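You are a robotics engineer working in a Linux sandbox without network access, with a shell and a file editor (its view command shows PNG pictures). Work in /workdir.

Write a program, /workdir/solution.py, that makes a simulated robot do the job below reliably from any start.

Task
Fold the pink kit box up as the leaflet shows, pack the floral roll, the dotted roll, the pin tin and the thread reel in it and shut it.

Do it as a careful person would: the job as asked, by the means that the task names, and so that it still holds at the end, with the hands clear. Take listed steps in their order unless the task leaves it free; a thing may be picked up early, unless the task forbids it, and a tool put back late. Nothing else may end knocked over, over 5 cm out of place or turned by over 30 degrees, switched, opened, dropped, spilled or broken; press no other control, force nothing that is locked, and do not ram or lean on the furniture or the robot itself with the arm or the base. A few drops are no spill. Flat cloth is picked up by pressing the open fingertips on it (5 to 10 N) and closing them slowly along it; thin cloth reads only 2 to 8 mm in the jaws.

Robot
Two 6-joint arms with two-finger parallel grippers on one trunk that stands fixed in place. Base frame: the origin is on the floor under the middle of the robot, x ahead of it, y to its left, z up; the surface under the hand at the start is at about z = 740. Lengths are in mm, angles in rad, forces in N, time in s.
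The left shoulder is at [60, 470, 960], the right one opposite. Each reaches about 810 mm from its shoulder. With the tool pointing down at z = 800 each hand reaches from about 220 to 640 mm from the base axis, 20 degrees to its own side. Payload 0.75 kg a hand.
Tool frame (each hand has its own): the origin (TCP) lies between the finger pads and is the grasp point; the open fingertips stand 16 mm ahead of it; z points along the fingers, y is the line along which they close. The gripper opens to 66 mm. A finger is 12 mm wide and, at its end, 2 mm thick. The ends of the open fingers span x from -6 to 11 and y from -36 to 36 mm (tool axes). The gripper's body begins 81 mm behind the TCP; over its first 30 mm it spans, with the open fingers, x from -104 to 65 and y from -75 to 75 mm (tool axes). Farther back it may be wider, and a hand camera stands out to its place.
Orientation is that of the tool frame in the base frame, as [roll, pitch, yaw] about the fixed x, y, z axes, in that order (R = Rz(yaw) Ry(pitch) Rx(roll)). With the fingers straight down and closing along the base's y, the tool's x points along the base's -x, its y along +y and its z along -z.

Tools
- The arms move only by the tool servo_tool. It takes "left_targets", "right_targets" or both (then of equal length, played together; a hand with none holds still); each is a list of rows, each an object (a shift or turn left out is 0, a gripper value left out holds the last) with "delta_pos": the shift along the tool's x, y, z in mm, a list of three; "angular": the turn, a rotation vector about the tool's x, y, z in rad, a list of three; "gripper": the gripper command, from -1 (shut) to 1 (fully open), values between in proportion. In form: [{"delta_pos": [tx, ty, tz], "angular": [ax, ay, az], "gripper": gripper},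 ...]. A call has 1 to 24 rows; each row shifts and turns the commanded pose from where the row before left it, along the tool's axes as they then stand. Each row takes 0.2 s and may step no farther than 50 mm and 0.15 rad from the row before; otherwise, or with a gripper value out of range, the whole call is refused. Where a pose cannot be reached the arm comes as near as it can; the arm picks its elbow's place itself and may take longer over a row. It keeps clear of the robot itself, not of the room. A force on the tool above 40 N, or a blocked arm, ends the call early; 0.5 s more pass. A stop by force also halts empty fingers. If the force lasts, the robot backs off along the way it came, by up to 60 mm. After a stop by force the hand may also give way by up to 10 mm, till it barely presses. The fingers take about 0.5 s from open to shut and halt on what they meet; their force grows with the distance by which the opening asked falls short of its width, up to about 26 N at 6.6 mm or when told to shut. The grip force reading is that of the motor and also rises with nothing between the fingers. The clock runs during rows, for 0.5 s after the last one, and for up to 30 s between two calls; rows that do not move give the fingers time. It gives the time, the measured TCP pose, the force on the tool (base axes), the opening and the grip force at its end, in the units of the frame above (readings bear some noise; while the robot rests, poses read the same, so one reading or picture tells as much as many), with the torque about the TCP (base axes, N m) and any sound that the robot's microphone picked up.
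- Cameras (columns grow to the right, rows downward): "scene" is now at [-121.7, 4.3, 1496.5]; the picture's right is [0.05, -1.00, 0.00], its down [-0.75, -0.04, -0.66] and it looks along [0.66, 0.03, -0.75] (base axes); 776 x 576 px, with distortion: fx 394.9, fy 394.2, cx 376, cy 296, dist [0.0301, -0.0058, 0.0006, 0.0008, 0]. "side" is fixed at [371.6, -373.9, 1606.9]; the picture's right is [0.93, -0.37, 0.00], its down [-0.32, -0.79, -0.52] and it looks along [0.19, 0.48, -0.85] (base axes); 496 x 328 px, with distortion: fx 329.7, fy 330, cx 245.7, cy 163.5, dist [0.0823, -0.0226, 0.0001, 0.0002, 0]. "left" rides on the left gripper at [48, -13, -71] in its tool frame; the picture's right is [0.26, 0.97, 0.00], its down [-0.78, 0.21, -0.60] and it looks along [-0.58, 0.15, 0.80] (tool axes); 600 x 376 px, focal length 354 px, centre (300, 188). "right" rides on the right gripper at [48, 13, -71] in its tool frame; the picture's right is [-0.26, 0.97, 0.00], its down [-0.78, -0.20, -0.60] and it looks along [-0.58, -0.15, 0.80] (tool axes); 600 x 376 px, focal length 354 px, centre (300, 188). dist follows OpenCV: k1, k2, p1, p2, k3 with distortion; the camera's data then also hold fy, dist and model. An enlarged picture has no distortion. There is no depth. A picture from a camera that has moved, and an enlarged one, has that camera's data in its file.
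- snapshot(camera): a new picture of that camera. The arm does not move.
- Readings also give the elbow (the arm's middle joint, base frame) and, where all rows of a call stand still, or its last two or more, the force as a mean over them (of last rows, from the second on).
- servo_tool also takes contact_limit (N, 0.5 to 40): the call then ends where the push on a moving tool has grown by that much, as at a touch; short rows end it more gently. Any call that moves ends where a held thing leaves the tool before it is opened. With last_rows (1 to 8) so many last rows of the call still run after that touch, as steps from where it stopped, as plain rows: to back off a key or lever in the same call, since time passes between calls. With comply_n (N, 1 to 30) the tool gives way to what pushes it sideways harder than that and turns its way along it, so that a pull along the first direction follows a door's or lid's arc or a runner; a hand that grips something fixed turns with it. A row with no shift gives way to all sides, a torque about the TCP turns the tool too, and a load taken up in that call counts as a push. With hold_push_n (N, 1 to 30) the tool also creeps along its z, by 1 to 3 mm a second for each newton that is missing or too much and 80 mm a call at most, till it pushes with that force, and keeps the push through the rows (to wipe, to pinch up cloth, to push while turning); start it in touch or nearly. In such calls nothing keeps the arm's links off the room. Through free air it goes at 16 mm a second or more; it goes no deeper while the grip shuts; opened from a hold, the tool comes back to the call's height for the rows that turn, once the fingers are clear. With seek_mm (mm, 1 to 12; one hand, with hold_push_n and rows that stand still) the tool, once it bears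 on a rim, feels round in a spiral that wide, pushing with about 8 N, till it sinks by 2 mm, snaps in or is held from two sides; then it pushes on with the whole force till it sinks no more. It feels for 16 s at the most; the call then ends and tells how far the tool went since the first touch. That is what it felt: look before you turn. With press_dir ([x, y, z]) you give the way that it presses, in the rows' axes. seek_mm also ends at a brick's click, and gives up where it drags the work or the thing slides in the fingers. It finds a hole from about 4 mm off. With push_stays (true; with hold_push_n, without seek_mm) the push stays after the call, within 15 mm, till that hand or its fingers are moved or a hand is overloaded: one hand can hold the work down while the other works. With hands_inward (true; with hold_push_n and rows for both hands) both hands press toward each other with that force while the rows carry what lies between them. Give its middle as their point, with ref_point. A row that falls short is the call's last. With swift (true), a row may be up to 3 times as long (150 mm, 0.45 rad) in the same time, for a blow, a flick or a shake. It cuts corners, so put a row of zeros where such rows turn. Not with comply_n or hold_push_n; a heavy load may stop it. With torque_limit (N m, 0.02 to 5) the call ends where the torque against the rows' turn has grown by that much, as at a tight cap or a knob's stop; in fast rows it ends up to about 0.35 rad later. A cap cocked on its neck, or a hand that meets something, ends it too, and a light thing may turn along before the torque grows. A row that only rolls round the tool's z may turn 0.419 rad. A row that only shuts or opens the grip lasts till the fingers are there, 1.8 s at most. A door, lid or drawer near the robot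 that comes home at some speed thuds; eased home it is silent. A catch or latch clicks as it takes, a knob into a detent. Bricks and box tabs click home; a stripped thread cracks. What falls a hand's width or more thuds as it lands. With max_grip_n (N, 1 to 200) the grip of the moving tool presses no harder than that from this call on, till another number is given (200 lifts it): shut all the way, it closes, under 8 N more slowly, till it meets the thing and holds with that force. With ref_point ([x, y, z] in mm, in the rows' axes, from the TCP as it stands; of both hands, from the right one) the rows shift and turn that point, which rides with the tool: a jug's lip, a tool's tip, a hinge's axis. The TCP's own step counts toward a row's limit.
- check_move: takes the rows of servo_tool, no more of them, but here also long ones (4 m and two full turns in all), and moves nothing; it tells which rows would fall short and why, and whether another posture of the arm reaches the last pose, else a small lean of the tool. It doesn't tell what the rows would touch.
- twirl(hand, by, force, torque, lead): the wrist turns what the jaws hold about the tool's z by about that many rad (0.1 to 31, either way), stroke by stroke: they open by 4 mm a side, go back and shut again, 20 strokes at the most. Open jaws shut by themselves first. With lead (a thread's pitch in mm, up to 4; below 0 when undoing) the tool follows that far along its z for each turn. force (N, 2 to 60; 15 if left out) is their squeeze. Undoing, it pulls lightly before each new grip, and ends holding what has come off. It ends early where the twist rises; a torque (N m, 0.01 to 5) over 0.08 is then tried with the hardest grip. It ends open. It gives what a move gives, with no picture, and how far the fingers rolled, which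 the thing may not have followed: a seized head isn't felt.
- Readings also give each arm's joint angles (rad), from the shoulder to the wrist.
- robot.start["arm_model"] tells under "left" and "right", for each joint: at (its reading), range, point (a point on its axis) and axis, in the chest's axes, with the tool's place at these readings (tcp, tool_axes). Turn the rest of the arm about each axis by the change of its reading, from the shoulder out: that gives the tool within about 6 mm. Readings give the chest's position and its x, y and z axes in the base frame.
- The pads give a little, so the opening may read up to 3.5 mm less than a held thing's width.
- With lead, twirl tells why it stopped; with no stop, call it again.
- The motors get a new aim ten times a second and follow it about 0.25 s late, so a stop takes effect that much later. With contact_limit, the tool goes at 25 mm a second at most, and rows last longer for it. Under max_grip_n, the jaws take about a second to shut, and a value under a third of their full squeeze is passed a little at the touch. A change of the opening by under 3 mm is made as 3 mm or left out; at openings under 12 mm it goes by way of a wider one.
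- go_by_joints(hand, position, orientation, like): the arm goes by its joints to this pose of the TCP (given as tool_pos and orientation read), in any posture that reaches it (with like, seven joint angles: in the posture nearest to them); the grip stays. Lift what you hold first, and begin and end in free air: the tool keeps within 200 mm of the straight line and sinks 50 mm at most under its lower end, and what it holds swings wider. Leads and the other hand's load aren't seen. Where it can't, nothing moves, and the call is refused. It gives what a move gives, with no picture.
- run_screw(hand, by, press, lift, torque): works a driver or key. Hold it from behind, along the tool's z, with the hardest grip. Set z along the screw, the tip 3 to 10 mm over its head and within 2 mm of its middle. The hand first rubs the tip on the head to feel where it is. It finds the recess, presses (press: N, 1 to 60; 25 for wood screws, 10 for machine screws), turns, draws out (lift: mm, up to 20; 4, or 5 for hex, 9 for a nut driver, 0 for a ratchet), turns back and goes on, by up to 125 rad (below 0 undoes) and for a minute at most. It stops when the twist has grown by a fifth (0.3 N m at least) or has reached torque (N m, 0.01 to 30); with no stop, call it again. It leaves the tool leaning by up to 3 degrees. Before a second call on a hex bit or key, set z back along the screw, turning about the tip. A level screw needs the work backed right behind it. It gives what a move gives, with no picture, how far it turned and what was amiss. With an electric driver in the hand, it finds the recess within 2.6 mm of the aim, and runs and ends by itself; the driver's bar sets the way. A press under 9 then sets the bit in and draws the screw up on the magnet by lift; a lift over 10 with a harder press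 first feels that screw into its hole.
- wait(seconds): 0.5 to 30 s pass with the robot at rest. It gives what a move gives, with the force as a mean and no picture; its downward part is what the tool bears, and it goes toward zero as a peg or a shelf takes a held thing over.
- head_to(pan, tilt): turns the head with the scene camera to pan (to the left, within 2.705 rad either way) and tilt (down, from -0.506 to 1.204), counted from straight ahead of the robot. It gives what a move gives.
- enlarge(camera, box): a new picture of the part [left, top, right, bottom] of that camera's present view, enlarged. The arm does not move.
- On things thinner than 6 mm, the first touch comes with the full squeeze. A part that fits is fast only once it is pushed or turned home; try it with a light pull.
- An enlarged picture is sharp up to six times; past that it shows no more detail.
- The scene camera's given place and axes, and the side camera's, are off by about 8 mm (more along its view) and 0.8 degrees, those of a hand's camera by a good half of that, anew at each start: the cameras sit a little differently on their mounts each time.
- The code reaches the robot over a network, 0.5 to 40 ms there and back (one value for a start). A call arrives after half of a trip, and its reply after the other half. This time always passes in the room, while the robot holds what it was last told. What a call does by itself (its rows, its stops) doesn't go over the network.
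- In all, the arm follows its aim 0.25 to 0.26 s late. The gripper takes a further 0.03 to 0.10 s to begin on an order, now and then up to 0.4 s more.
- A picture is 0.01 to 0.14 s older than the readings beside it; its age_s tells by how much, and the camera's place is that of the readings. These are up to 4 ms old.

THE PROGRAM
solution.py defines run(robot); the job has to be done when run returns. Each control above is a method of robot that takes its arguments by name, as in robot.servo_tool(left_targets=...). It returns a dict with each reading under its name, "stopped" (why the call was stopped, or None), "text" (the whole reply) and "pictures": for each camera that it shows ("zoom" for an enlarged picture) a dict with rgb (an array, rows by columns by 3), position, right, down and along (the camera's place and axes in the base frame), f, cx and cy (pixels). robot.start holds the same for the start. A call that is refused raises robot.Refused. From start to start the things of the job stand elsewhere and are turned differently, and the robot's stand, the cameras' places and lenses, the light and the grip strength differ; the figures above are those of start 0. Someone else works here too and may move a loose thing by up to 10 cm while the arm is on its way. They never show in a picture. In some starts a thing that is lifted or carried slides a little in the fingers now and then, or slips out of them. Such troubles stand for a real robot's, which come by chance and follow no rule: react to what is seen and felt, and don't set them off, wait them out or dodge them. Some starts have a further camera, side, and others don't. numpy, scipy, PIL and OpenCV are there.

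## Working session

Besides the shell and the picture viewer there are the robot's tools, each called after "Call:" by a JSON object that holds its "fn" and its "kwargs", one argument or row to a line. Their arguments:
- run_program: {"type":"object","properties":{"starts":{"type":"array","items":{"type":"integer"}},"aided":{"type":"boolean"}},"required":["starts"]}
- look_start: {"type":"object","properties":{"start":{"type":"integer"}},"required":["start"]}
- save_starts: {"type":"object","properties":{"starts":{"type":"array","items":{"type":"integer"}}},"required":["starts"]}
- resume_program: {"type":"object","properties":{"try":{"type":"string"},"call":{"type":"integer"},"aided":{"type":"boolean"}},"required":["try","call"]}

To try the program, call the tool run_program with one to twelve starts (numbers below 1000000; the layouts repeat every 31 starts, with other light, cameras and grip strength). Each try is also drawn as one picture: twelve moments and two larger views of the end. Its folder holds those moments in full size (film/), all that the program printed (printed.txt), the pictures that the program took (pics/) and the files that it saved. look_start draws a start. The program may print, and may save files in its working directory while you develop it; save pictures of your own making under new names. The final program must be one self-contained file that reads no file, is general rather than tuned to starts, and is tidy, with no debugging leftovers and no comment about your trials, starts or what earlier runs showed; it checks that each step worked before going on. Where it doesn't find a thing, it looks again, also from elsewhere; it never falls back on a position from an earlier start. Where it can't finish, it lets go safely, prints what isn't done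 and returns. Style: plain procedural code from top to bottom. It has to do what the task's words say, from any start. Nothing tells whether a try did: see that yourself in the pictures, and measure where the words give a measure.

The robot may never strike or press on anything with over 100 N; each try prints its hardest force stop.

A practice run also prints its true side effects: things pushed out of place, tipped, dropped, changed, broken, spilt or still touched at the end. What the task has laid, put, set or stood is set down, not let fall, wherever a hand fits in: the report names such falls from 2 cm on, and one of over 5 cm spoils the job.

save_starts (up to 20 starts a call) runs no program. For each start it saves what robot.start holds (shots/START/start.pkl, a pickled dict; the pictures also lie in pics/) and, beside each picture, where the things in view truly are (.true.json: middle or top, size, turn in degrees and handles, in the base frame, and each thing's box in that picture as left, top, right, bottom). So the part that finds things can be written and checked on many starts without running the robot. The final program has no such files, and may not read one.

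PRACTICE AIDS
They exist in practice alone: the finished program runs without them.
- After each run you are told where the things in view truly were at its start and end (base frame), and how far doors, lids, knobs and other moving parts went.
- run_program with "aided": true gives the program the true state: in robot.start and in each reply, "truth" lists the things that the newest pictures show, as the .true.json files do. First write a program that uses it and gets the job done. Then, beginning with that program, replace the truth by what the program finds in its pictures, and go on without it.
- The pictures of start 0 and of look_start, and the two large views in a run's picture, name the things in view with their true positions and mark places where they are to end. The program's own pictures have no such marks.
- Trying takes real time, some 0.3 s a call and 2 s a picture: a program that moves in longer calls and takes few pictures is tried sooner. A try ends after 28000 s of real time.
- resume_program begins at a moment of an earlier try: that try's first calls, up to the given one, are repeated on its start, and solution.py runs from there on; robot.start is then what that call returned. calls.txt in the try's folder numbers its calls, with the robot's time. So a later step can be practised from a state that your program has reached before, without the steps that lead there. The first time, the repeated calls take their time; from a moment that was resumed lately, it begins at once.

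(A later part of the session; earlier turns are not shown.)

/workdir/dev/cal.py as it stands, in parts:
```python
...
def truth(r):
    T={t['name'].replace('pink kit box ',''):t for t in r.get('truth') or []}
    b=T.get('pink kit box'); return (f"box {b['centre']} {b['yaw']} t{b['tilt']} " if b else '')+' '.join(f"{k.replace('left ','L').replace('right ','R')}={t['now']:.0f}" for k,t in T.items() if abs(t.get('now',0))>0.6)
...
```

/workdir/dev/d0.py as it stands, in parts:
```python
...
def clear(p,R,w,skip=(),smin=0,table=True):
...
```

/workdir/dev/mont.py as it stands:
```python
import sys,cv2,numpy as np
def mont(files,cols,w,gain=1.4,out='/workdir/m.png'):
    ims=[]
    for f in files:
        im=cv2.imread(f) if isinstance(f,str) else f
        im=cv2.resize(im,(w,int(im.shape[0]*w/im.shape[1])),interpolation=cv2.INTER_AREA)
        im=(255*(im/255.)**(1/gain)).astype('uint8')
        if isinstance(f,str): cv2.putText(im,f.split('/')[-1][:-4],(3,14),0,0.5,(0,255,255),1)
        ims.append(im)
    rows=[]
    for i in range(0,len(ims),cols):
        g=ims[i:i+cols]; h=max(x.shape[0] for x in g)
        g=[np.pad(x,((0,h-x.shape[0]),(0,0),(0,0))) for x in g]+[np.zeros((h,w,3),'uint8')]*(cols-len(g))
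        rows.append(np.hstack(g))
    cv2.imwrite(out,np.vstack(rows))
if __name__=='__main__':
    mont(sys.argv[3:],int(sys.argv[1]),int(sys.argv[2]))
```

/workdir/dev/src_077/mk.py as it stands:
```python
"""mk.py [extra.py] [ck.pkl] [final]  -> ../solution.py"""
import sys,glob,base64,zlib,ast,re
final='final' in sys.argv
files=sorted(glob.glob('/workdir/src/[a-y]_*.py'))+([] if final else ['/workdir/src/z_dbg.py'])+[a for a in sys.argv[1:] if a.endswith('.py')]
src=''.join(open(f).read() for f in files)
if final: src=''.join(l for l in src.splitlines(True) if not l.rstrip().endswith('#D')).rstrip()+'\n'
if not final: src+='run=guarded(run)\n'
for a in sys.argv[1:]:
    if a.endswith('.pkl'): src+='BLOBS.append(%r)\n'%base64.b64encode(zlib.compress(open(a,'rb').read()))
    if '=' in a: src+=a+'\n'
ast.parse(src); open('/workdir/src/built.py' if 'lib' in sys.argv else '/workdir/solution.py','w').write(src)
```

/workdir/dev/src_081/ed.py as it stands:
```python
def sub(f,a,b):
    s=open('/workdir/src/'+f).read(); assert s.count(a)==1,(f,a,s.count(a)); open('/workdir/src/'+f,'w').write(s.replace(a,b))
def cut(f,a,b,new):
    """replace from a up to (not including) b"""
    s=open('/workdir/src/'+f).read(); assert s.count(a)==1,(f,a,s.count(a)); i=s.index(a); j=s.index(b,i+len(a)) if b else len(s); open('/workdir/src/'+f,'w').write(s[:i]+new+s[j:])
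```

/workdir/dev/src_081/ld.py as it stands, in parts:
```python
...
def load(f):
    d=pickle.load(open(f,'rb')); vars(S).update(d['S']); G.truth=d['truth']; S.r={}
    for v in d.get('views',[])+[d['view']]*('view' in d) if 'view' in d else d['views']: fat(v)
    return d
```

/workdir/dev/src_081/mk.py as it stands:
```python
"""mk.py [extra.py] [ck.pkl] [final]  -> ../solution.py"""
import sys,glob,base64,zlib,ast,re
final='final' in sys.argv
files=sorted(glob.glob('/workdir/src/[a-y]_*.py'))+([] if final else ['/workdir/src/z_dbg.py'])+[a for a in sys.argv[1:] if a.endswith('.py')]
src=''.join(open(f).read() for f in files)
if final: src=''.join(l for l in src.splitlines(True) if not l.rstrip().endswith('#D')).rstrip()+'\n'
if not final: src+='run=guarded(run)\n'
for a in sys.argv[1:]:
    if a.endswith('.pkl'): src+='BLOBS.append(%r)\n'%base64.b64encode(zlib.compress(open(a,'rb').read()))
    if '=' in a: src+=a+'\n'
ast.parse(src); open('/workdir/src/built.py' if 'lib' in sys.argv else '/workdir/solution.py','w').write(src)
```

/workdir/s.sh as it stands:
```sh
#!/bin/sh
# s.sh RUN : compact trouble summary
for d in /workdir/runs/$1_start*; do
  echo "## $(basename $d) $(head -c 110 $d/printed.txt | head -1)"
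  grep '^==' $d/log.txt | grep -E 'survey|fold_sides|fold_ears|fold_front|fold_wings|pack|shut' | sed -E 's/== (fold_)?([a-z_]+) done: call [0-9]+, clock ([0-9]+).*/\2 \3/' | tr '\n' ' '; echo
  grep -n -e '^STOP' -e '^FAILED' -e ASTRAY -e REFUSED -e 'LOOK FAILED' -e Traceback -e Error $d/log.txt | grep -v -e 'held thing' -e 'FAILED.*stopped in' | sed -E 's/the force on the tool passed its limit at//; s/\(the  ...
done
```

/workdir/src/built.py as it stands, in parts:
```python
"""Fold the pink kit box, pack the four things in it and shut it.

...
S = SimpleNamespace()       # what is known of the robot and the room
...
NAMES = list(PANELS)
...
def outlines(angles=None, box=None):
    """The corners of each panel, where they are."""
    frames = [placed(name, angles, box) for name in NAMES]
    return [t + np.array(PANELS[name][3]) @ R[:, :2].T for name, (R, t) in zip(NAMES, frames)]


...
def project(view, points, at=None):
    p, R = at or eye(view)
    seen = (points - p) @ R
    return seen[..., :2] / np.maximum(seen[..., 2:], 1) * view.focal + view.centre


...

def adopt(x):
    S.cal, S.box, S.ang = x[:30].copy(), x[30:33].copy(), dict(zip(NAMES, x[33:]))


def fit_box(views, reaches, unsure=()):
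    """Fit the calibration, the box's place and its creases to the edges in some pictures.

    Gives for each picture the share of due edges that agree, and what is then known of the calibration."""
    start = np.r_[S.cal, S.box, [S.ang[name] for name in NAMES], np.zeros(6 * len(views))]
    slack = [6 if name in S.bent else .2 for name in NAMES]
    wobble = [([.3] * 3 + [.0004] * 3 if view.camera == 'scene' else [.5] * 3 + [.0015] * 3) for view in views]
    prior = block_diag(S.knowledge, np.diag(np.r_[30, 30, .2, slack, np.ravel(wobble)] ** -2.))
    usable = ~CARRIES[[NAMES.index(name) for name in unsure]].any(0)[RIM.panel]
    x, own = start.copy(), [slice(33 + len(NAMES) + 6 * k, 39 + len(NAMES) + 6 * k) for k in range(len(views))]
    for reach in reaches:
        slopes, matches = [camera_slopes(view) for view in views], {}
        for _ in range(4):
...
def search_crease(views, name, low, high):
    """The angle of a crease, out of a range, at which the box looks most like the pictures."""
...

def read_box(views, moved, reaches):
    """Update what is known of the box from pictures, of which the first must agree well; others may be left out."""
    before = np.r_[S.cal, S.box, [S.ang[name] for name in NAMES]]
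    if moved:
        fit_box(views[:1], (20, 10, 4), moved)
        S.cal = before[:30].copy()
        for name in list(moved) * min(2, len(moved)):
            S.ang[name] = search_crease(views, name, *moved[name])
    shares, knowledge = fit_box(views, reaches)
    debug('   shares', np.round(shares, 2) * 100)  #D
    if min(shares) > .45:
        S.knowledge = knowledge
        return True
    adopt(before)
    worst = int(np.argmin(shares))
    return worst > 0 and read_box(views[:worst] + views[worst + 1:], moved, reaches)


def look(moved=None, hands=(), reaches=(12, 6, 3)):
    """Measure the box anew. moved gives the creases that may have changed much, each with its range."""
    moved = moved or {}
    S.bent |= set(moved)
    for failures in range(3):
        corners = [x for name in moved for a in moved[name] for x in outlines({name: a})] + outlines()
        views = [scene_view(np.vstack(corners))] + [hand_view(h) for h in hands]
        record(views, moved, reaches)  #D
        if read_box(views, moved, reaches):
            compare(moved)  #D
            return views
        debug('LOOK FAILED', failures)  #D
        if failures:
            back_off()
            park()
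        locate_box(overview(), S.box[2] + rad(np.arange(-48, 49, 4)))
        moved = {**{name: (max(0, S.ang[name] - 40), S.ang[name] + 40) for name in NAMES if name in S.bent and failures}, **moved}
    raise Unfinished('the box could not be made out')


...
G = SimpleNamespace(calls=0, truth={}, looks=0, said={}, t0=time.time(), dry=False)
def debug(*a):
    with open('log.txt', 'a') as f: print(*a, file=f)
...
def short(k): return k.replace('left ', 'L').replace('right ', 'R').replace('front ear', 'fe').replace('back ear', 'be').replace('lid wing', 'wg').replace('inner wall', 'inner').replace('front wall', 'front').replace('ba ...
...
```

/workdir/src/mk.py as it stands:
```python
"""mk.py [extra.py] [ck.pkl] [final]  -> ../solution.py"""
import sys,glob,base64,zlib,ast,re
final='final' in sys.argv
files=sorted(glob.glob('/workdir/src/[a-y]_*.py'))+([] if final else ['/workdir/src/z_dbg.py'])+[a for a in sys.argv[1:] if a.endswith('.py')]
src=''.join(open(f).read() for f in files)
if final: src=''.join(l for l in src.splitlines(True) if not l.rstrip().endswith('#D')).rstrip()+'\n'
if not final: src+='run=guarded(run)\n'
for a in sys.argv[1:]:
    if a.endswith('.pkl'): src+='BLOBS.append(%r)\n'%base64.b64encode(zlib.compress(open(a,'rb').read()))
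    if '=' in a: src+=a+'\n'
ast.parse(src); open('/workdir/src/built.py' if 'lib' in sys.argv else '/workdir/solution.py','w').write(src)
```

```bash
cd /workdir; sh s.sh 082 4 | grep -v "^survey" | cut -c1-110; sed -n '/^room/,$p' runs/082_start195/log.txt | grep -v -E "shares|found|TEXT" | cut -c1-130 | sed -n 20,75p
```

```text
## 082_start193 The box is folded, packed and shut.
## 082_start195 Gave up, as the right side would not stay up. Not done: raising the sides, turning the ears in
## 082_start196 The box is folded, packed and shut.
76:FAILED shift the dotted roll is not between the fingers
## 082_start197 The box is folded, packed and shut.
300:FAILED shift the thread reel is not between the fingers
## 082_start198 The box is folded, packed and shut.
292:FAILED shift the pin tin is not between the fingers
## 082_start199 The box is folded, packed and shut.
## 082_start200 The box is folded, packed and shut.
## 082_start201 The box is folded, packed and shut.
105:FAILED shift the floral roll is not between the fingers
## 082_start202 The box is folded, packed and shut.
315:FAILED shift the thread reel is not between the fingers
## 082_start203 The box is folded, packed and shut.
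## 082_start204 The box is folded, packed and shut.
## 082_start205 Gave up, as the thread reel could not be put in the box. Not done: packing the things, shuttin
290:FAILED shift something is under the fingers
296:FAILED shift something is under the fingers
   bears 23
   bite 53.1 | t-2.4 w49.5 g2 l0 z24 I(-0.3 0.1) foot 2.7
   top 18.5 | t42.4 w12.9 g6 l2 z27 I(0.9 0.5) foot 2.7
     peek c89 Lbe=-7 Lfe=-8 Lside=138
STOP stopped in row 2 (left hand): the held thing left the tool; the commanded pose is now the measured one
  c98 t166 box 539 178 7.3 (+5 -2 -1) Lside=81(82)
== side1 done: call 98, clock 166, real 213 | Lside=81
shift thread reel right cost 1.4 az 60 lean (0, 0) to [ 310. -160.   90.]
   grip 30.8
   let go at 30.8 [-0.7 -0.7 -1.3]
shift floral roll right cost 9.8 az 123 lean (0, -13) to [ 570. -200.   90.]
   grip 38.2
   let go at 38.2 [-0.7 -0.3 -0.8]
slide cost 1.3 ('left side', 0, 0, 1) 8 [459.7 207.7   0.1] [400. 230.   0.]
   card 2.0 [ 1.8 -1.5  0.3]
  c128 t225 box 401 236 -0.0 (+7 -1 -0) Lside=79(80)
stroke right side from 0 goal 137 cost 1.1 at 0
   grazing -2.3
   bears 28
   bite 58.6 | t-2.5 w58.9 g7 l10 z27 I(-1.3 -0.0) foot 2.9
   lift | t15.5 w49.1 g0 l4 z22 I(-1.4 -0.6) foot 2.9
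   top 53.0 | t15.5 w49.1 g0 l4 z22 I(-1.4 -0.6) foot 2.9
     peek c138 Lside=80 Rside=3
  c144 t250 box 399 236 -0.2 (+6 -1 -0) Rside=4(3)
stroke right side from 4 goal 137 cost 1.3 at 1
   bears 29
   bite 58.5 | t-2.5 w59.3 g9 l0 z25 I(-1.2 0.4) foot 2.7
   lift | t15.9 w57.3 g13 l8 z19 I(-1.3 -0.2) foot 2.7
   top 52.7 | t43.2 w43.7 g6 l9 z19 I(4.0 -0.0) foot 2.7
     peek c153 Lfe=-1 Lside=80 Rside=51
STOP stopped in row 2 (left hand): the held thing left the tool; the commanded pose is now the measured one
  c162 t276 box 385 238 -0.3 (+6 -1 -0) Rside=20(20)
stroke right side from 20 goal 137 cost 1.1 at 0
   bears 24
   bite 56.7 | t-1.6 w55.0 g5 l6 z30 I(0.3 0.2) foot 2.7
   top 46.7 | t43.3 w42.1 g9 l10 z20 I(1.4 0.0) foot 2.7
     peek c169 Lside=80 Rside=78
STOP stopped in row 2 (left hand): the held thing left the tool; the commanded pose is now the measured one
  c178 t299 box 369 239 -0.1 (+6 -1 -0) Rside=46(36!)
stroke right side from 46 goal 137 cost 1.1 at 0
   bears 23
   bite 53.4 | t-0.5 w56.2 g6 l10 z26 I(3.7 -0.3) foot 3.0
   top 23.1 | t42.8 w12.9 g0 l8 z22 I(1.1 -0.8) foot 3.0
     peek c186 Lfe=-1 Lside=80 Rside=14
  c192 t332 box 356 242 -0.1 (+6 -1 -0) Rside=63(14!)
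stroke right side from 63 goal 137 cost 1.1 at 0
   bears 25
   bite 42.0 | t-0.2 w39.0 g6 l9 z25 I(8.5 -0.6) foot 3.4
   top 18.9 | t42.9 w10.5 g0 l10 z21 I(1.2 -1.5) foot 3.4
     peek c200 Lfe=-1 Lside=80 Rside=13
  c206 t365 box 347 244 0.1 (+7 -1 -1) Rside=64(13!)
stroke right side from 64 goal 137 cost 1.2 at 1
   bears 23
   bite 41.3 | t-0.5 w37.8 g3 l8 z24 I(8.0 -0.3) foot 3.4
   top 18.5 | t42.6 w10.9 g0 l9 z22 I(2.3 -1.4) foot 3.4
     peek c214 Lbe=-1 Lfe=-1 Lside=80 Rside=13
```

```bash
cd /workdir; sed -n '/== fold_wings/,$p' runs/082_start205/log.txt | grep -v -E "shares|TEXT" | cut -c1-130 | head -40; grep -B3 "== fold_wings" runs/082_start205/log.txt | cut -c1-130
```

```text
== fold_wings done: call 457, clock 850, real 1106 | front=88 top=85 inner=94 flap=57 Lside=88 Lfe=90 Lbe=91 Lwg=97 Rside=91 Rfe=9
  c458 t850 box 396 57 0.4 (-0 +1 +0) top=85(90!) inner=94(89!)
   found floral roll [ 492.8 -198.9   91. ] score 0.40 around 0.00 (+5 +2 +0 z754 tilt 0)
shift floral roll right cost 11.0 az 271 lean (30, 0) to [452.5  61.8  90.4]
   found floral roll [ 489.2 -201.1   92. ] score 0.66 around 0.00 (+1 -0 +1 z754 tilt 0)
   grip 35.3
   let go at 35.3 [-0.4  2.3  2.4]
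  c470 t875 box 397 49 4.0 (+0 -22 +1) top=85(90!)
   found floral roll [458.1  60.7  90. ] score 0.30 around 0.00 (+4 +1 +0 z757 tilt 0)
   found dotted roll [ 408.6 -258.1   90. ] score 0.97 around 0.00 (+2 +1 +0 z754 tilt 0)
shift dotted roll right cost 2.6 az 90 lean (10, 0) to [340.2  48.9  94. ]
   found dotted roll [ 408.4 -258.7   91. ] score 0.88 around 0.00 (+1 +0 +1 z754 tilt 0)
   grip 35.3
   let go at 35.3 [-0.7 -0.3  1.2]
  c482 t895 box 397 50 4.5 (+0 -18 +0) top=85(90!) flap=54(58!)
   found dotted roll [342.4  49.5  92. ] score 0.84 around 0.00 (+1 +3 -1 z757 tilt 0)
   found pin tin [ 295.5 -168.3    2. ] score 0.80 around 0.00 (+2 -0 -4 z750 tilt 0)
shift pin tin right cost 5.0 az 182 lean (30, 0) to [398.4  35.5  94.5]
   found pin tin [ 294.1 -167.6    5. ] score 0.73 around 0.00 (+1 +0 -1 z750 tilt 0)
   grip 39.3
   let go at 39.3 [ 0.   3.  -0.6]
  c495 t918 box 397 68 4.6 (-0 -0 +1) top=85(90!) flap=55(58!)
   found pin tin [407.5  37.3  93. ] score 0.55 around 0.00 (+7 +2 -2 z753 tilt 0)
shift pin tin right cost 4.4 az 93 lean (20, 0) to [398.   53.   94.6]
   found pin tin [405.9  38.   99. ] score 0.46 around 0.00 (+6 +3 +4 z753 tilt 0)
FAILED shift something is under the fingers
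  c504 t934 box 403 76 3.7 (-1 +1 +1) top=85(90!)
   found pin tin [412.1  44.5  99. ] score 0.50 around 0.00 (+6 +2 +5 z753 tilt 0)
shift pin tin right cost 10.1 az 99 lean (30, 0) to [403.9  61.2  93.7]
   found pin tin [411.7  44.9  96. ] score 0.45 around 0.00 (+6 +3 +2 z753 tilt 0)
FAILED shift something is under the fingers
  c513 t948 box 414 82 4.2 (-1 +1 +0) top=85(90!)
   found pin tin [425.7  51.7 102. ] score 0.51 around 0.00 (+7 +3 +7 z753 tilt 0)
shift pin tin right cost 12.5 az 102 lean (30, 0) to [415.5  67.4  94.2]
   found pin tin [424.6  51.2  99. ] score 0.44 around 0.00 (+6 +2 +4 z753 tilt 0)
   grip 39.3
   let go at 39.3 [0.5 4.3 5.3]
  c524 t967 box 417 81 5.8 (-1 +1 +1) top=85(90!)
   found pin tin [423.7  68.6  99. ] score 0.50 around 0.00 (+6 +3 +6 z753 tilt 0)
   found thread reel [ 289.8 -239.3  160. ] score 0.66 around 0.00 (+2 -0 +63 z757 tilt 0)
     peek c450 inner=89 Lbe=90 Lwg=98 Lside=89 flap=112 Rbe=92 Rwg=103 Rside=92
   shares [95. 98.]
  c456 t848 box 396 57 0.4 (-0 +1 +0) top=85(90!) flap=57(58)
== fold_wings done: call 457, clock 850, real 1106 | front=88 top=85 inner=94 flap=57 Lside=88 Lfe=90 Lbe=91 Lwg=97 Rside=91 Rfe=9
```

```bash
cd /workdir; sed -n '/== fold_wings/,$p' runs/082_start205/log.txt | grep -E "shares" | tr '\n' ' '; echo; sed -n '/^slide/,$p' runs/082_start195/log.txt | grep -E "shares" | tr -d '\n' | sed 's/shares//g; s/  */ /g'; echo; ls runs/082_start205/pics | tail -50 | grep png | tr '\n' ' '; ls runs/082_start195/*.pkl | xargs -n1 basename | tr '\n' ' '; ls runs/082_start195/pics | grep left.png | tr '\n' ' '; cat src/o5.py src/ld.py
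```

```text
   shares [96.]    shares [49.]    shares [51.]    shares [89.]    shares [94.]    shares [93.]    shares [95.]    shares [95.]    shares [94.]    shares [94.]    shares [95.]    shares [94.]    shares [95.]    shares [94.]    shares [94.] 
 [85. 97.] [89. 75.] [89. 67.] [82. 35.] [81.] [71. 25.] [70.] [82. 25.] [82.] [82. 27.] [82.] [85. 24.] [85.] [84. 31.] [84.] [84. 25.] [84.] [86. 22.] [84.] [82. 29.] [82.] [81. 33.] [81.]
580_zoom.png 581_zoom.png 583_zoom.png 592_zoom.png 593_zoom.png 595_zoom.png 603_zoom.png 604_zoom.png 606_zoom.png 615_zoom.png 616_zoom.png 618_zoom.png 626_zoom.png 627_zoom.png 629_zoom.png 637_zoom.png 638_zoom.png 640_zoom.png 649_zoom.png 650_zoom.png 652_zoom.png 660_zoom.png 661_zoom.png 663_zoom.png 671_zoom.png ck_side1.pkl ck_survey.pkl look001_7.pkl look002_10.pkl look003_13.pkl look004_17.pkl look005_20.pkl look006_25.pkl look007_28.pkl look008_34.pkl look009_38.pkl look010_41.pkl look011_45.pkl look012_65.pkl look013_81.pkl look014_98.pkl look015_128.pkl look016_144.pkl look017_162.pkl look018_178.pkl look019_192.pkl look020_206.pkl look021_220.pkl look022_234.pkl look023_248.pkl look024_262.pkl look025_276.pkl look026_290.pkl look027_304.pkl overview_6.pkl things_110.pkl things_120.pkl things_99.pkl 000_left.png 012_left.png 015_left.png 020_left.png 023_left.png 030_left.png 034_left.png 081_left.png 101_left.png 121_left.png 156_left.png 174_left.png 194_left.png 211_left.png 227_left.png 243_left.png 258_left.png 273_left.png 289_left.png 304_left.png 319_left.png 334_left.png 349_left.png from built import *
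import pickle, itertools
d=pickle.load(open('ck28_raised.pkl','rb')); vars(S).update(d); S.cal[:]=0
S.r={'left_opening':0,'right_opening':9}
for bx,by in ((408,60),(408,80)):
  S.box=np.array([bx,by,0.])
  for ur in (0,-25,-45):
    p,R=pinch(-4)[:2]; p=p+along(ur,0)
    S.aim['right']=ik('right',p,R)
    print('box',bx,by,'ur',ur,'R strain %.1f'%strain('right',[(p,R)]))
    for sl in (18,24,30):
      out=[]
      for u,su,roll in itertools.product((76,84,90),(0,8,16),(30,45,60,90)):
        dirn=np.array([-np.tan(rad(su)),-np.tan(rad(sl)),0]); lean=deg(np.arctan(norm(dirn))); az=azimuth(dirn)
        x=touch(spot(u,-68,49),down(roll,lean,az))
        reach=norm(x[0]-HAND*x[1][:,2]-shoulder('left'))
        if reach<586: out.append((round(gap('left',[x])),round(reach),u,su,roll))
      print('   slope',sl,sorted(out)[::-1][:4])
from built import *
import glob,sys,built
def fat(v):
    for k in ('red','blue','light','flush','pink'): setattr(v,k,getattr(v,k).astype('f4'))
    return v
def load(f):
    d=pickle.load(open(f,'rb')); vars(S).update(d['S']); G.truth=d['truth']; S.r={}
    for v in d.get('views',[])+[d['view']]*('view' in d) if 'view' in d else d['views']: fat(v)
    return d
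```

```bash
cd /workdir; ls runs/082_start205/pics | grep png | tail -42 | head -18 | tr '\n' ' '; p=runs/082_start195/pics; q=runs/082_start205/pics; python3 dev/mont.py 3 430 $p/194_left.png $p/227_left.png $p/226_zoom.png $(ls $q/*zoom.png | tail -38 | head -6)
```

```text
525_zoom.png 526_zoom.png 528_zoom.png 536_zoom.png 537_zoom.png 538_zoom.png 541_zoom.png 549_zoom.png 550_zoom.png 553_zoom.png 559_zoom.png 560_zoom.png 562_zoom.png 568_zoom.png 569_zoom.png 571_zoom.png 579_zoom.png 580_zoom.png 
```

View /workdir/m.png

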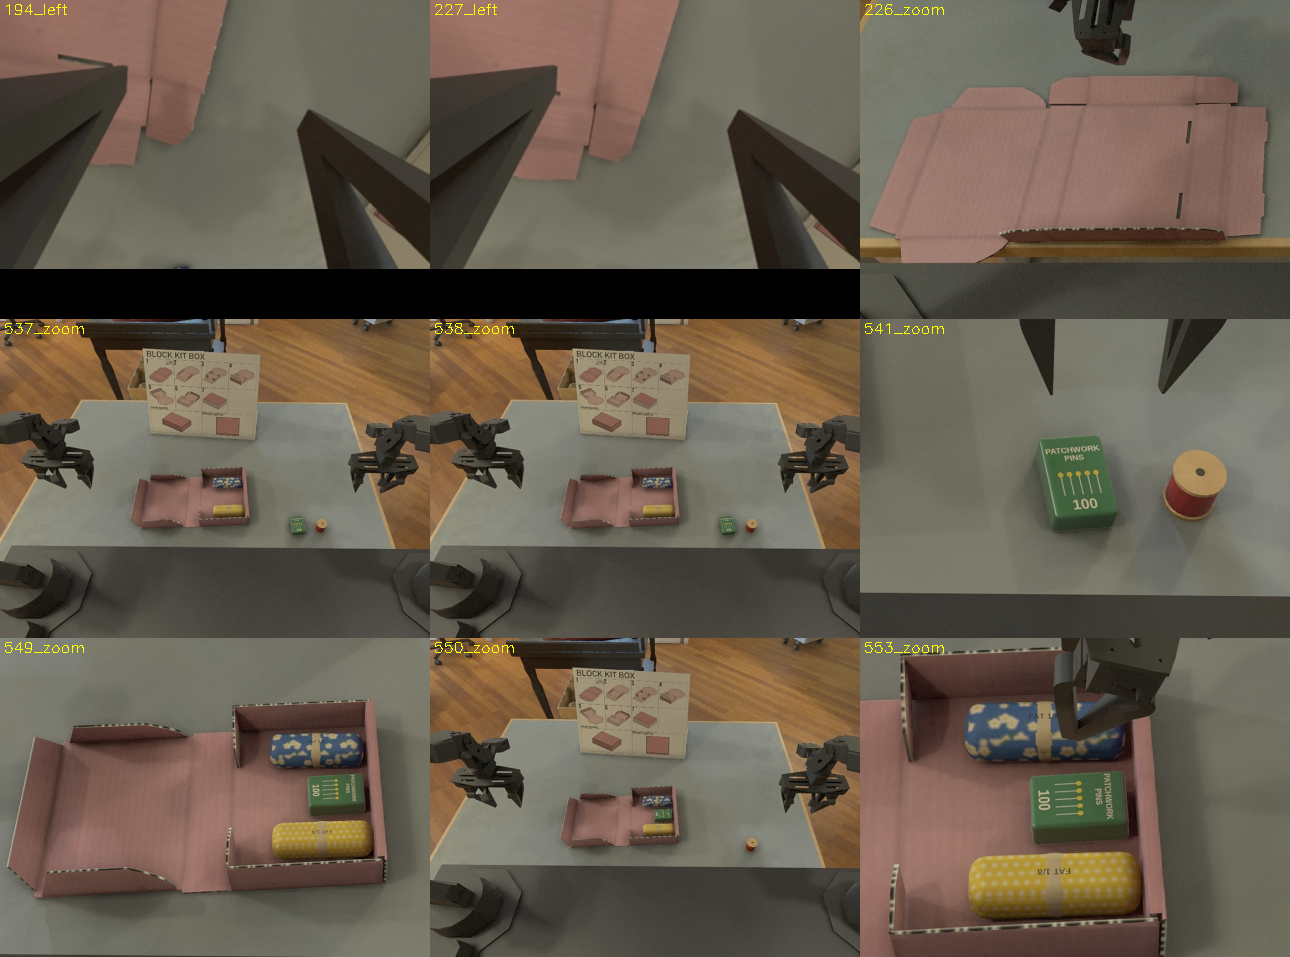

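```bash
cd /workdir/src; python3 mk.py lib; cat > /tmp/r5.py <<'E'
import sys; sys.path.insert(0,'/workdir/src')
from ld import *
built.debug=print
ims=[]
def draw(v,t):
    im=np.dstack([v.light*.6+v.pink*0,v.light*.6,v.light*.6+v.pink*80]).clip(0,255).astype('u1').copy()
    for c in outlines(): cv2.polylines(im,[np.round(project(v,c)*8).astype('i4')],True,(0,255,0),1,cv2.LINE_AA,3)
    cv2.putText(im,t,(5,15),0,.5,(0,255,255)); ims.append(cv2.resize(im,(600,376)))
for n in ('look014_98','look016_144','look017_162','look018_178','look019_192'):
    d=load(f'/workdir/runs/082_start195/{n}.pkl'); print(n,d['moved'],'true',G.truth['right side']['now'],'cal',S.cal[:6]*1000,S.cal[6:9],S.cal[9:12]*1000)
    views=d['views']; before=np.r_[S.cal,S.box,[S.ang[k] for k in NAMES]]
    fit_box(views[:1],(20,10,4),d['moved']); S.cal=before[:30].copy(); print(S.box,G.truth['pink kit box']['centre'])
    for name in d['moved']:
        print([search_crease(v,name,*d['moved'][name]) for v in (views,views[:1],views[1:])]); S.ang[name]=G.truth[name]['now']
    if n!='look014_98': draw(views[1],n)
    print(fit_box(views,(12,6,3))[0],S.ang[name])
cv2.imwrite('/workdir/m.png',np.vstack([np.hstack(ims[:2]),np.hstack(ims[2:])]))
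E
python3 /tmp/r5.py
```

```text
look014_98 {'left side': (np.float64(34.12472561458949), np.float64(116.1247256145895))} true 0.0 cal [-31.2  -5.9   6.4  67.2 -46.9 -73.4] [-0.9 -1.3  6.4] [6.5 4.2 2.3]
[539.3 178.2   0.1] [534.0, 180.0, 742.0]
[np.float64(82.1247256145895), np.float64(48.12472561458949), np.float64(82.1247256145895)]
[np.float64(0.8212121212121212), np.float64(1.0)] 80.57247537982028
look016_144 {'right side': (0, np.float64(70.32620981798794))} true 3.1 cal [-32.7  -3.5   2.2  69.1 -46.5 -73.6] [-0.9 -1.3  6.3] [6.7 4.1 2.2]
[399. 236.  -0.] [393.0, 237.0, 742.0]
[np.float64(4.0), np.float64(4.0), np.float64(4.0)]
[np.float64(0.8939759036144578), np.float64(0.7532467532467533)] 3.6182117596689722
look017_162 {'right side': (0, np.float64(73.58856840297302))} true 19.8 cal [-32.3  -3.2   1.9  69.2 -46.4 -72.8] [-0.9 -1.3  6.3] [6.9 4.4 2.3]
[385.3 238.1  -0. ] [379.0, 239.0, 742.0]
[np.float64(20.0), np.float64(20.0), np.float64(22.0)]
[np.float64(0.8942307692307693), np.float64(0.6727272727272727)] 19.897143390584304
look018_178 {'right side': (np.float64(7.882739084212496), np.float64(89.88273908421249))} true 36.1 cal [-32.2  -2.8   1.6  69.2 -46.3 -72.6] [-0.9 -1.3  6.3] [6.9 4.6 2.3]
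[374.5 239.    0. ] [363.0, 240.0, 742.0]
[np.float64(63.882739084212496), np.float64(63.882739084212496), np.float64(51.882739084212496)]
[np.float64(0.8395989974937343), np.float64(0.9814814814814815)] 35.63170310981906
look019_192 {'right side': (np.float64(33.63688363344423), np.float64(115.63688363344423))} true 14.1 cal [-32.2  -2.8   1.5  69.2 -46.3 -72.6] [-0.9 -1.3  6.3] [6.9 4.6 2.3]
[356.1 242.3  -0. ] [350.0, 243.0, 742.0]
[np.float64(61.63688363344423), np.float64(63.63688363344423), np.float64(33.63688363344423)]
[np.float64(0.7270408163265306), np.float64(0.7142857142857143)] 14.229405670977618
```

View /workdir/m.png

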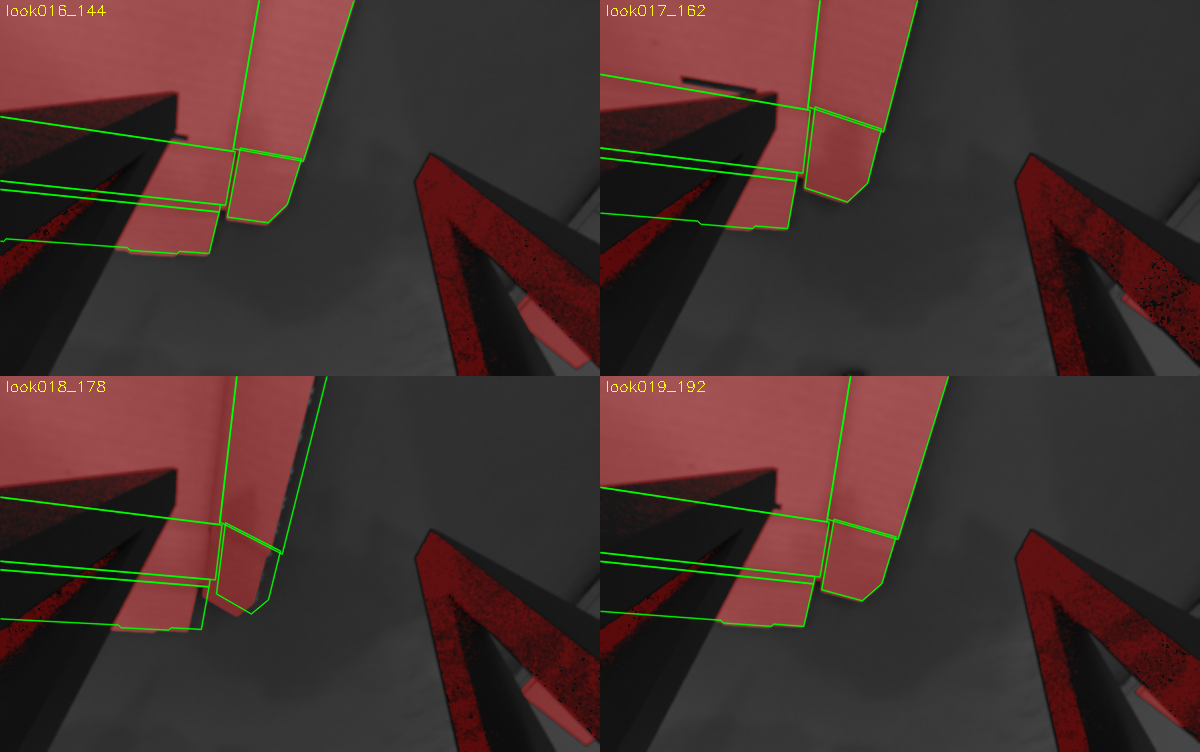

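```bash
cd /workdir; cat > /tmp/r6.py <<'E'
import re,glob,sys,numpy as np,collections
for run in sys.argv[1:]:
    D=collections.defaultdict(list)
    for f in glob.glob(f'/workdir/runs/{run}_*/log.txt'):
        last=None;cur=None;stop=0
        for l in open(f):
            m=re.match(r'(stroke|fold over) (.*) from (\d+)',l)
            if m: cur=(m[1][:4],m[2].replace('left ','').replace('right ',''),'lo' if int(m[3])<12 else 'mid' if int(m[3])<=36 else 'hi'); stop=0; sg=-1 if 'left' in m[2] else 1
            if 'held thing' in l: stop=1
            if l.startswith('slide'): cur=None
            m=re.match(r'  c\d+ t\d+ box (\S+) (\S+) (\S+) \((\S+) (\S+) ',l)
            if m:
                x=np.array([float(m[1])-float(m[4]),float(m[2])-float(m[5])]); a=np.radians(float(m[3]))
                if cur: 
                    out=np.array([np.cos(a),np.sin(a)])*sg if cur[1] in('side','lid wing') else np.array([-np.sin(a),np.cos(a)])*(1 if 'flap' in cur[1] else -1)
                    D[cur+(stop,)].append(round((x-last)@out))
                last=x;cur=None
    print(run)
    for k in sorted(D): print('  ',*k,len(D[k]),'median',np.median(D[k]),'range',min(D[k]),max(D[k]))
E
python3 /tmp/r6.py 077 082
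```

```text
077
   fold lid wing hi 0 22 median 0.0 range -4 2
   stro lid flap hi 0 1 median 0.0 range 0 0
   stro lid flap lo 0 6 median 0.5 range 0 1
   stro lid flap lo 1 8 median -6.0 range -9 -1
   stro lid flap mid 0 12 median 0.0 range -5 0
   stro lid flap mid 1 1 median -9.0 range -9 -9
   stro lid wing hi 0 4 median -1.0 range -3 0
   stro lid wing lo 0 20 median 0.0 range -6 2
   stro lid wing lo 1 14 median -3.0 range -8 0
   stro lid wing mid 0 19 median 0.0 range -4 1
   stro lid wing mid 1 4 median -7.0 range -10 -5
   stro side hi 0 14 median -2.0 range -6 1
   stro side hi 1 8 median -2.5 range -5 0
   stro side lo 0 23 median -1.0 range -9 2
   stro side lo 1 15 median -10.0 range -16 0
   stro side mid 0 23 median 0.0 range -10 1
   stro side mid 1 7 median -11.0 range -15 -9
   stro wall top lo 0 11 median -1.0 range -5 0
082
   fold lid wing hi 0 22 median 0.0 range -2 2
   stro lid flap hi 0 1 median 0.0 range 0 0
   stro lid flap lo 0 2 median -6.0 range -12 0
   stro lid flap lo 1 9 median -5.0 range -12 1
   stro lid flap mid 0 11 median 0.0 range -8 1
   stro lid wing hi 0 2 median -1.5 range -2 -1
   stro lid wing lo 0 9 median 0.0 range -2 1
   stro lid wing lo 1 19 median -3.0 range -9 0
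   stro lid wing mid 0 21 median 0.0 range -4 1
   stro lid wing mid 1 2 median -8.0 range -9 -7
   stro side hi 0 19 median -3.0 range -15 1
   stro side hi 1 13 median -3.0 range -8 0
   stro side lo 0 17 median -1.0 range -5 1
   stro side lo 1 20 median -6.5 range -16 1
   stro side mid 0 17 median -1.0 range -18 0
   stro side mid 1 12 median -15.0 range -18 -1
   stro wall top lo 0 12 median -1.0 range -7 0
```

```bash
cd /workdir/src; cp built.py /tmp/old_built.py; cat > /tmp/e.py <<'E'
from ed import *
f='c_see.py'
sub(f,'''def adopt(x):''','''def estimate():
    return np.r_[S.cal, S.box, [S.ang[name] for name in NAMES]]


def adopt(x):''')
sub(f,"start = np.r_[S.cal, S.box, [S.ang[name] for name in NAMES], np.zeros(6 * len(views))]","start = np.r_[estimate(), np.zeros(6 * len(views))]")
cut(f,"def read_box(views, moved, reaches):","def look(",'''def track_box(view, unsure):
    """Follow the box to where it has slid, going by the panels whose angles are known."""
    before, fits = estimate(), []
    for reaches in ((20, 10, 4), (56, 28, 14, 4)):
        if not fits or fits[0][0] < .9:
            fits.append((fit_box([view], reaches, unsure)[0][0], estimate()))
            adopt(before)
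    adopt(np.r_[S.cal, max(fits, key=lambda x: x[0])[1][30:]])


def read_box(views, moved, reaches):
    """Update what is known of the box from pictures, of which the first must agree well.

    Where another does not, the creases are searched from flat on; then it is left out."""
    before = estimate()
    track_box(views[0], moved)
    for name in list(moved) * min(2, len(moved)):
        S.ang[name] = search_crease(views, name, *moved[name])
    shares, knowledge = fit_box(views, reaches)
    debug('   shares', np.round(shares, 2) * 100)  #D
    if min(shares) > .45:
        S.knowledge = knowledge
        return True
    adopt(before)
    worst, wider = int(np.argmin(shares)), {name: (0, high) for name, (_, high) in moved.items()}
    if worst > 0 and wider != moved and read_box(views, wider, reaches, False):
        return True
    return worst > 0 and lenient and read_box(views[:worst] + views[worst + 1:], moved, reaches)


''')
sub(f,"def read_box(views, moved, reaches):","def read_box(views, moved, reaches, lenient=True):")
E
PYTHONPATH=. python3 /tmp/e.py; python3 mk.py lib
cat > /tmp/bench.py <<'E'
import sys,importlib,glob,pickle,re,time,os
os.environ['OMP_NUM_THREADS']='1'; os.environ['OPENBLAS_NUM_THREADS']='1'
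sys.path[:0]=['/workdir/src','/tmp']
B=importlib.import_module(sys.argv[1]); np=B.np; S=B.S; B.cv2.setNumThreads(1)
amp=float(sys.argv[2]); sh=[]; B.debug=lambda *a: sh.append(a[1])
n=bad=fail=0; t0=time.time()
for run in sys.argv[3:]:
    log=open(run+'/log.txt').read(); c0=int(re.search(r'survey done: call (\d+)',log)[1])
    off=np.median([[float(a),float(b)] for a,b in re.findall(r' box \S+ \S+ \S+ \((\S+) (\S+) ',log)[12:]],0)
    for f in sorted(glob.glob(run+'/look*.pkl')):
        c=int(f.split('_')[-1][:-4])
        if c<=c0: continue
        d=pickle.load(open(f,'rb')); vars(S).update(d['S']); T=d['truth']
        for v in d['views']:
            for k in ('red','blue','light','flush','pink'): setattr(v,k,getattr(v,k).astype('f4'))
        if 'pink kit box' not in T: continue
        rng=np.random.default_rng(c); a=rng.uniform(0,7); r=amp*rng.uniform(.5,1)
        if amp: S.box=np.r_[T['pink kit box']['centre'][:2]+off+r*np.array([np.cos(a),np.sin(a)]),S.box[2]+np.radians(rng.uniform(-1,1)*amp/6)]
        sh.clear(); ok=B.read_box(d['views'],d['moved'],d['reaches']); n+=1
        e=S.box[:2]-T['pink kit box']['centre'][:2]-off
        wrong={B.short(k):(round(S.ang[k]),round(T[k]['now'])) for k in B.NAMES if k in T and k in S.bent and abs(S.ang[k]-T[k]['now'])>8}
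        if not ok: fail+=1
        elif np.hypot(*e)>7 or wrong: bad+=1; print(f[-22:-4],e,wrong,*sh,flush=True)
print(sys.argv[1],amp,'n',n,'wrong',bad,'failed',fail,'s/look %.2f'%((time.time()-t0)/n))
E
R="../runs/082_start19[3567] ../runs/082_start20[15]"; (python3 /tmp/bench.py old_built 22 $R > /tmp/b1.txt & python3 /tmp/bench.py built 22 $R > /tmp/b2.txt; wait); tail -1 /tmp/b1.txt; tail -40 /tmp/b2.txt
```

```text
old_built 22.0 n 212 wrong 23 failed 14 s/look 0.45
art193/look024_242 [-0.4 -0.4] {'Lbe': (66, 89)} [82. 38. 20.] [82. 38.] [82.]
art195/look026_290 [-0.2  1. ] {'Lside': (79, 88)} [82. 29.] [85. 73.]
art195/look027_304 [0.2 0.5] {'Lside': (79, 88)} [81. 33.] [86. 72.]
art196/look029_311 [-0.1  0.3] {'top': (10, 0), 'inner': (-2, 8)} [ 94. 100.]
art196/look030_322 [1.  0.7] {'top': (11, 1)} [97. 97.]
art196/look048_600 [ 0.7 12.6] {'back': (102, 87), 'lid': (80, 95)} [78.  0.] [78.]
art197/look047_579 [-0.5 12.1] {'back': (101, 88)} [83.  0.] [83.]
art201/look033_363 [ 0.5 -1.2] {'top': (13, 0), 'inner': (-1, 10)} [ 95. 100.]
art201/look034_374 [ 0.5 -0.4] {'top': (13, 1), 'inner': (2, 12)} [96. 90.]
art205/look028_278 [-0.2 -0.2] {'top': (11, 1), 'inner': (0, 8)} [92. 97.]
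built 22.0 n 212 wrong 10 failed 0 s/look 0.50
```

```bash
cd /workdir/src; R="../runs/082_start*"; (python3 /tmp/bench.py old_built 0 $R > /tmp/b1.txt & python3 /tmp/bench.py built 0 $R > /tmp/b2.txt; wait); grep -v "{'top': (.*, [01])" /tmp/b1.txt | cut -c1-120; grep -v "{'top': (.*, [01])" /tmp/b2.txt | cut -c1-120
```

```text
art193/look024_242 [-0.4 -0.3] {'Lbe': (66, 89)} [82. 38. 20.] [82. 38.] [82.]
art195/look018_178 [0.2 0.1] {'Rside': (46, 36)} [82. 35.] [81.]
art195/look019_192 [0.1 0.2] {'Rside': (63, 14)} [71. 25.] [70.]
art195/look020_206 [0.5 0.4] {'Rside': (64, 13)} [82. 25.] [82.]
art195/look021_220 [-0.4  0.8] {'Rside': (62, 13)} [82. 27.] [82.]
art195/look022_234 [0.  0.1] {'Rside': (61, 13)} [85. 24.] [85.]
art195/look023_248 [-0.3  0.8] {'Rside': (60, 12)} [84. 31.] [84.]
art195/look024_262 [-0.5  0.4] {'Rside': (59, 12)} [84. 25.] [84.]
art195/look025_276 [-0.4  1.1] {'Rside': (58, 12)} [86. 22.] [84.]
art195/look026_290 [-0.2  1. ] {'Lside': (79, 88), 'Rside': (58, 12)} [81. 29.] [82.]
art195/look027_304 [0.1 0.4] {'Lside': (79, 88), 'Rside': (57, 12)} [82. 33.] [81.]
art198/look029_287 [-0.1  0.5] {'top': (12, 3)} [ 95. 100.]
art198/look030_298 [0.1 0.7] {'top': (14, 4), 'inner': (2, 10)} [96. 88.]
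art199/look029_299 [-1.3 -0.3] {'Lfe': (84, 93)} [94.  4. 67.] [94. 67.]
art199/look030_318 [-0.6 -0.5] {'top': (13, 3)} [ 92. 100.]
art200/look028_272 [0.3 0. ] {'top': (12, 3)} [93. 90.]
art203/look031_336 [-0.2 -0.2] {'top': (11, 2), 'inner': (-1, 7)} [ 95. 100.]
art204/look028_298 [ 1.  -0.6] {'top': (11, 2)} [96. 97.]
art205/look040_470 [  1.3 -23.7] {} [49.]
art205/look041_482 [  1.2 -18.6] {} [51.]
old_built 0.0 n 435 wrong 27 failed 0 s/look 0.45
art193/look024_242 [-0.4 -0.3] {'Lbe': (66, 89)} [82. 38. 20.] [82. 38.] [82.]
art195/look026_290 [-0.2  1. ] {'Lside': (79, 88)} [81. 29.] [85. 73.]
art195/look027_304 [0.2 0.5] {'Lside': (79, 88)} [82. 33.] [86. 72.]
art198/look029_287 [-0.1  0.5] {'top': (12, 3)} [ 95. 100.]
art198/look030_298 [0.1 0.7] {'top': (14, 4), 'inner': (2, 10)} [96. 88.]
art199/look029_299 [-1.3 -0.3] {'Lfe': (84, 93)} [94.  4. 67.] [94. 67.]
art199/look030_318 [-0.6 -0.5] {'top': (13, 3)} [ 92. 100.]
art200/look028_272 [0.3 0. ] {'top': (12, 3)} [93. 90.]
art203/look031_336 [-0.2 -0.2] {'top': (11, 2), 'inner': (-1, 7)} [ 95. 100.]
art204/look028_298 [ 1.  -0.6] {'top': (11, 2)} [96. 97.]
built 0.0 n 435 wrong 17 failed 0 s/look 0.49
```

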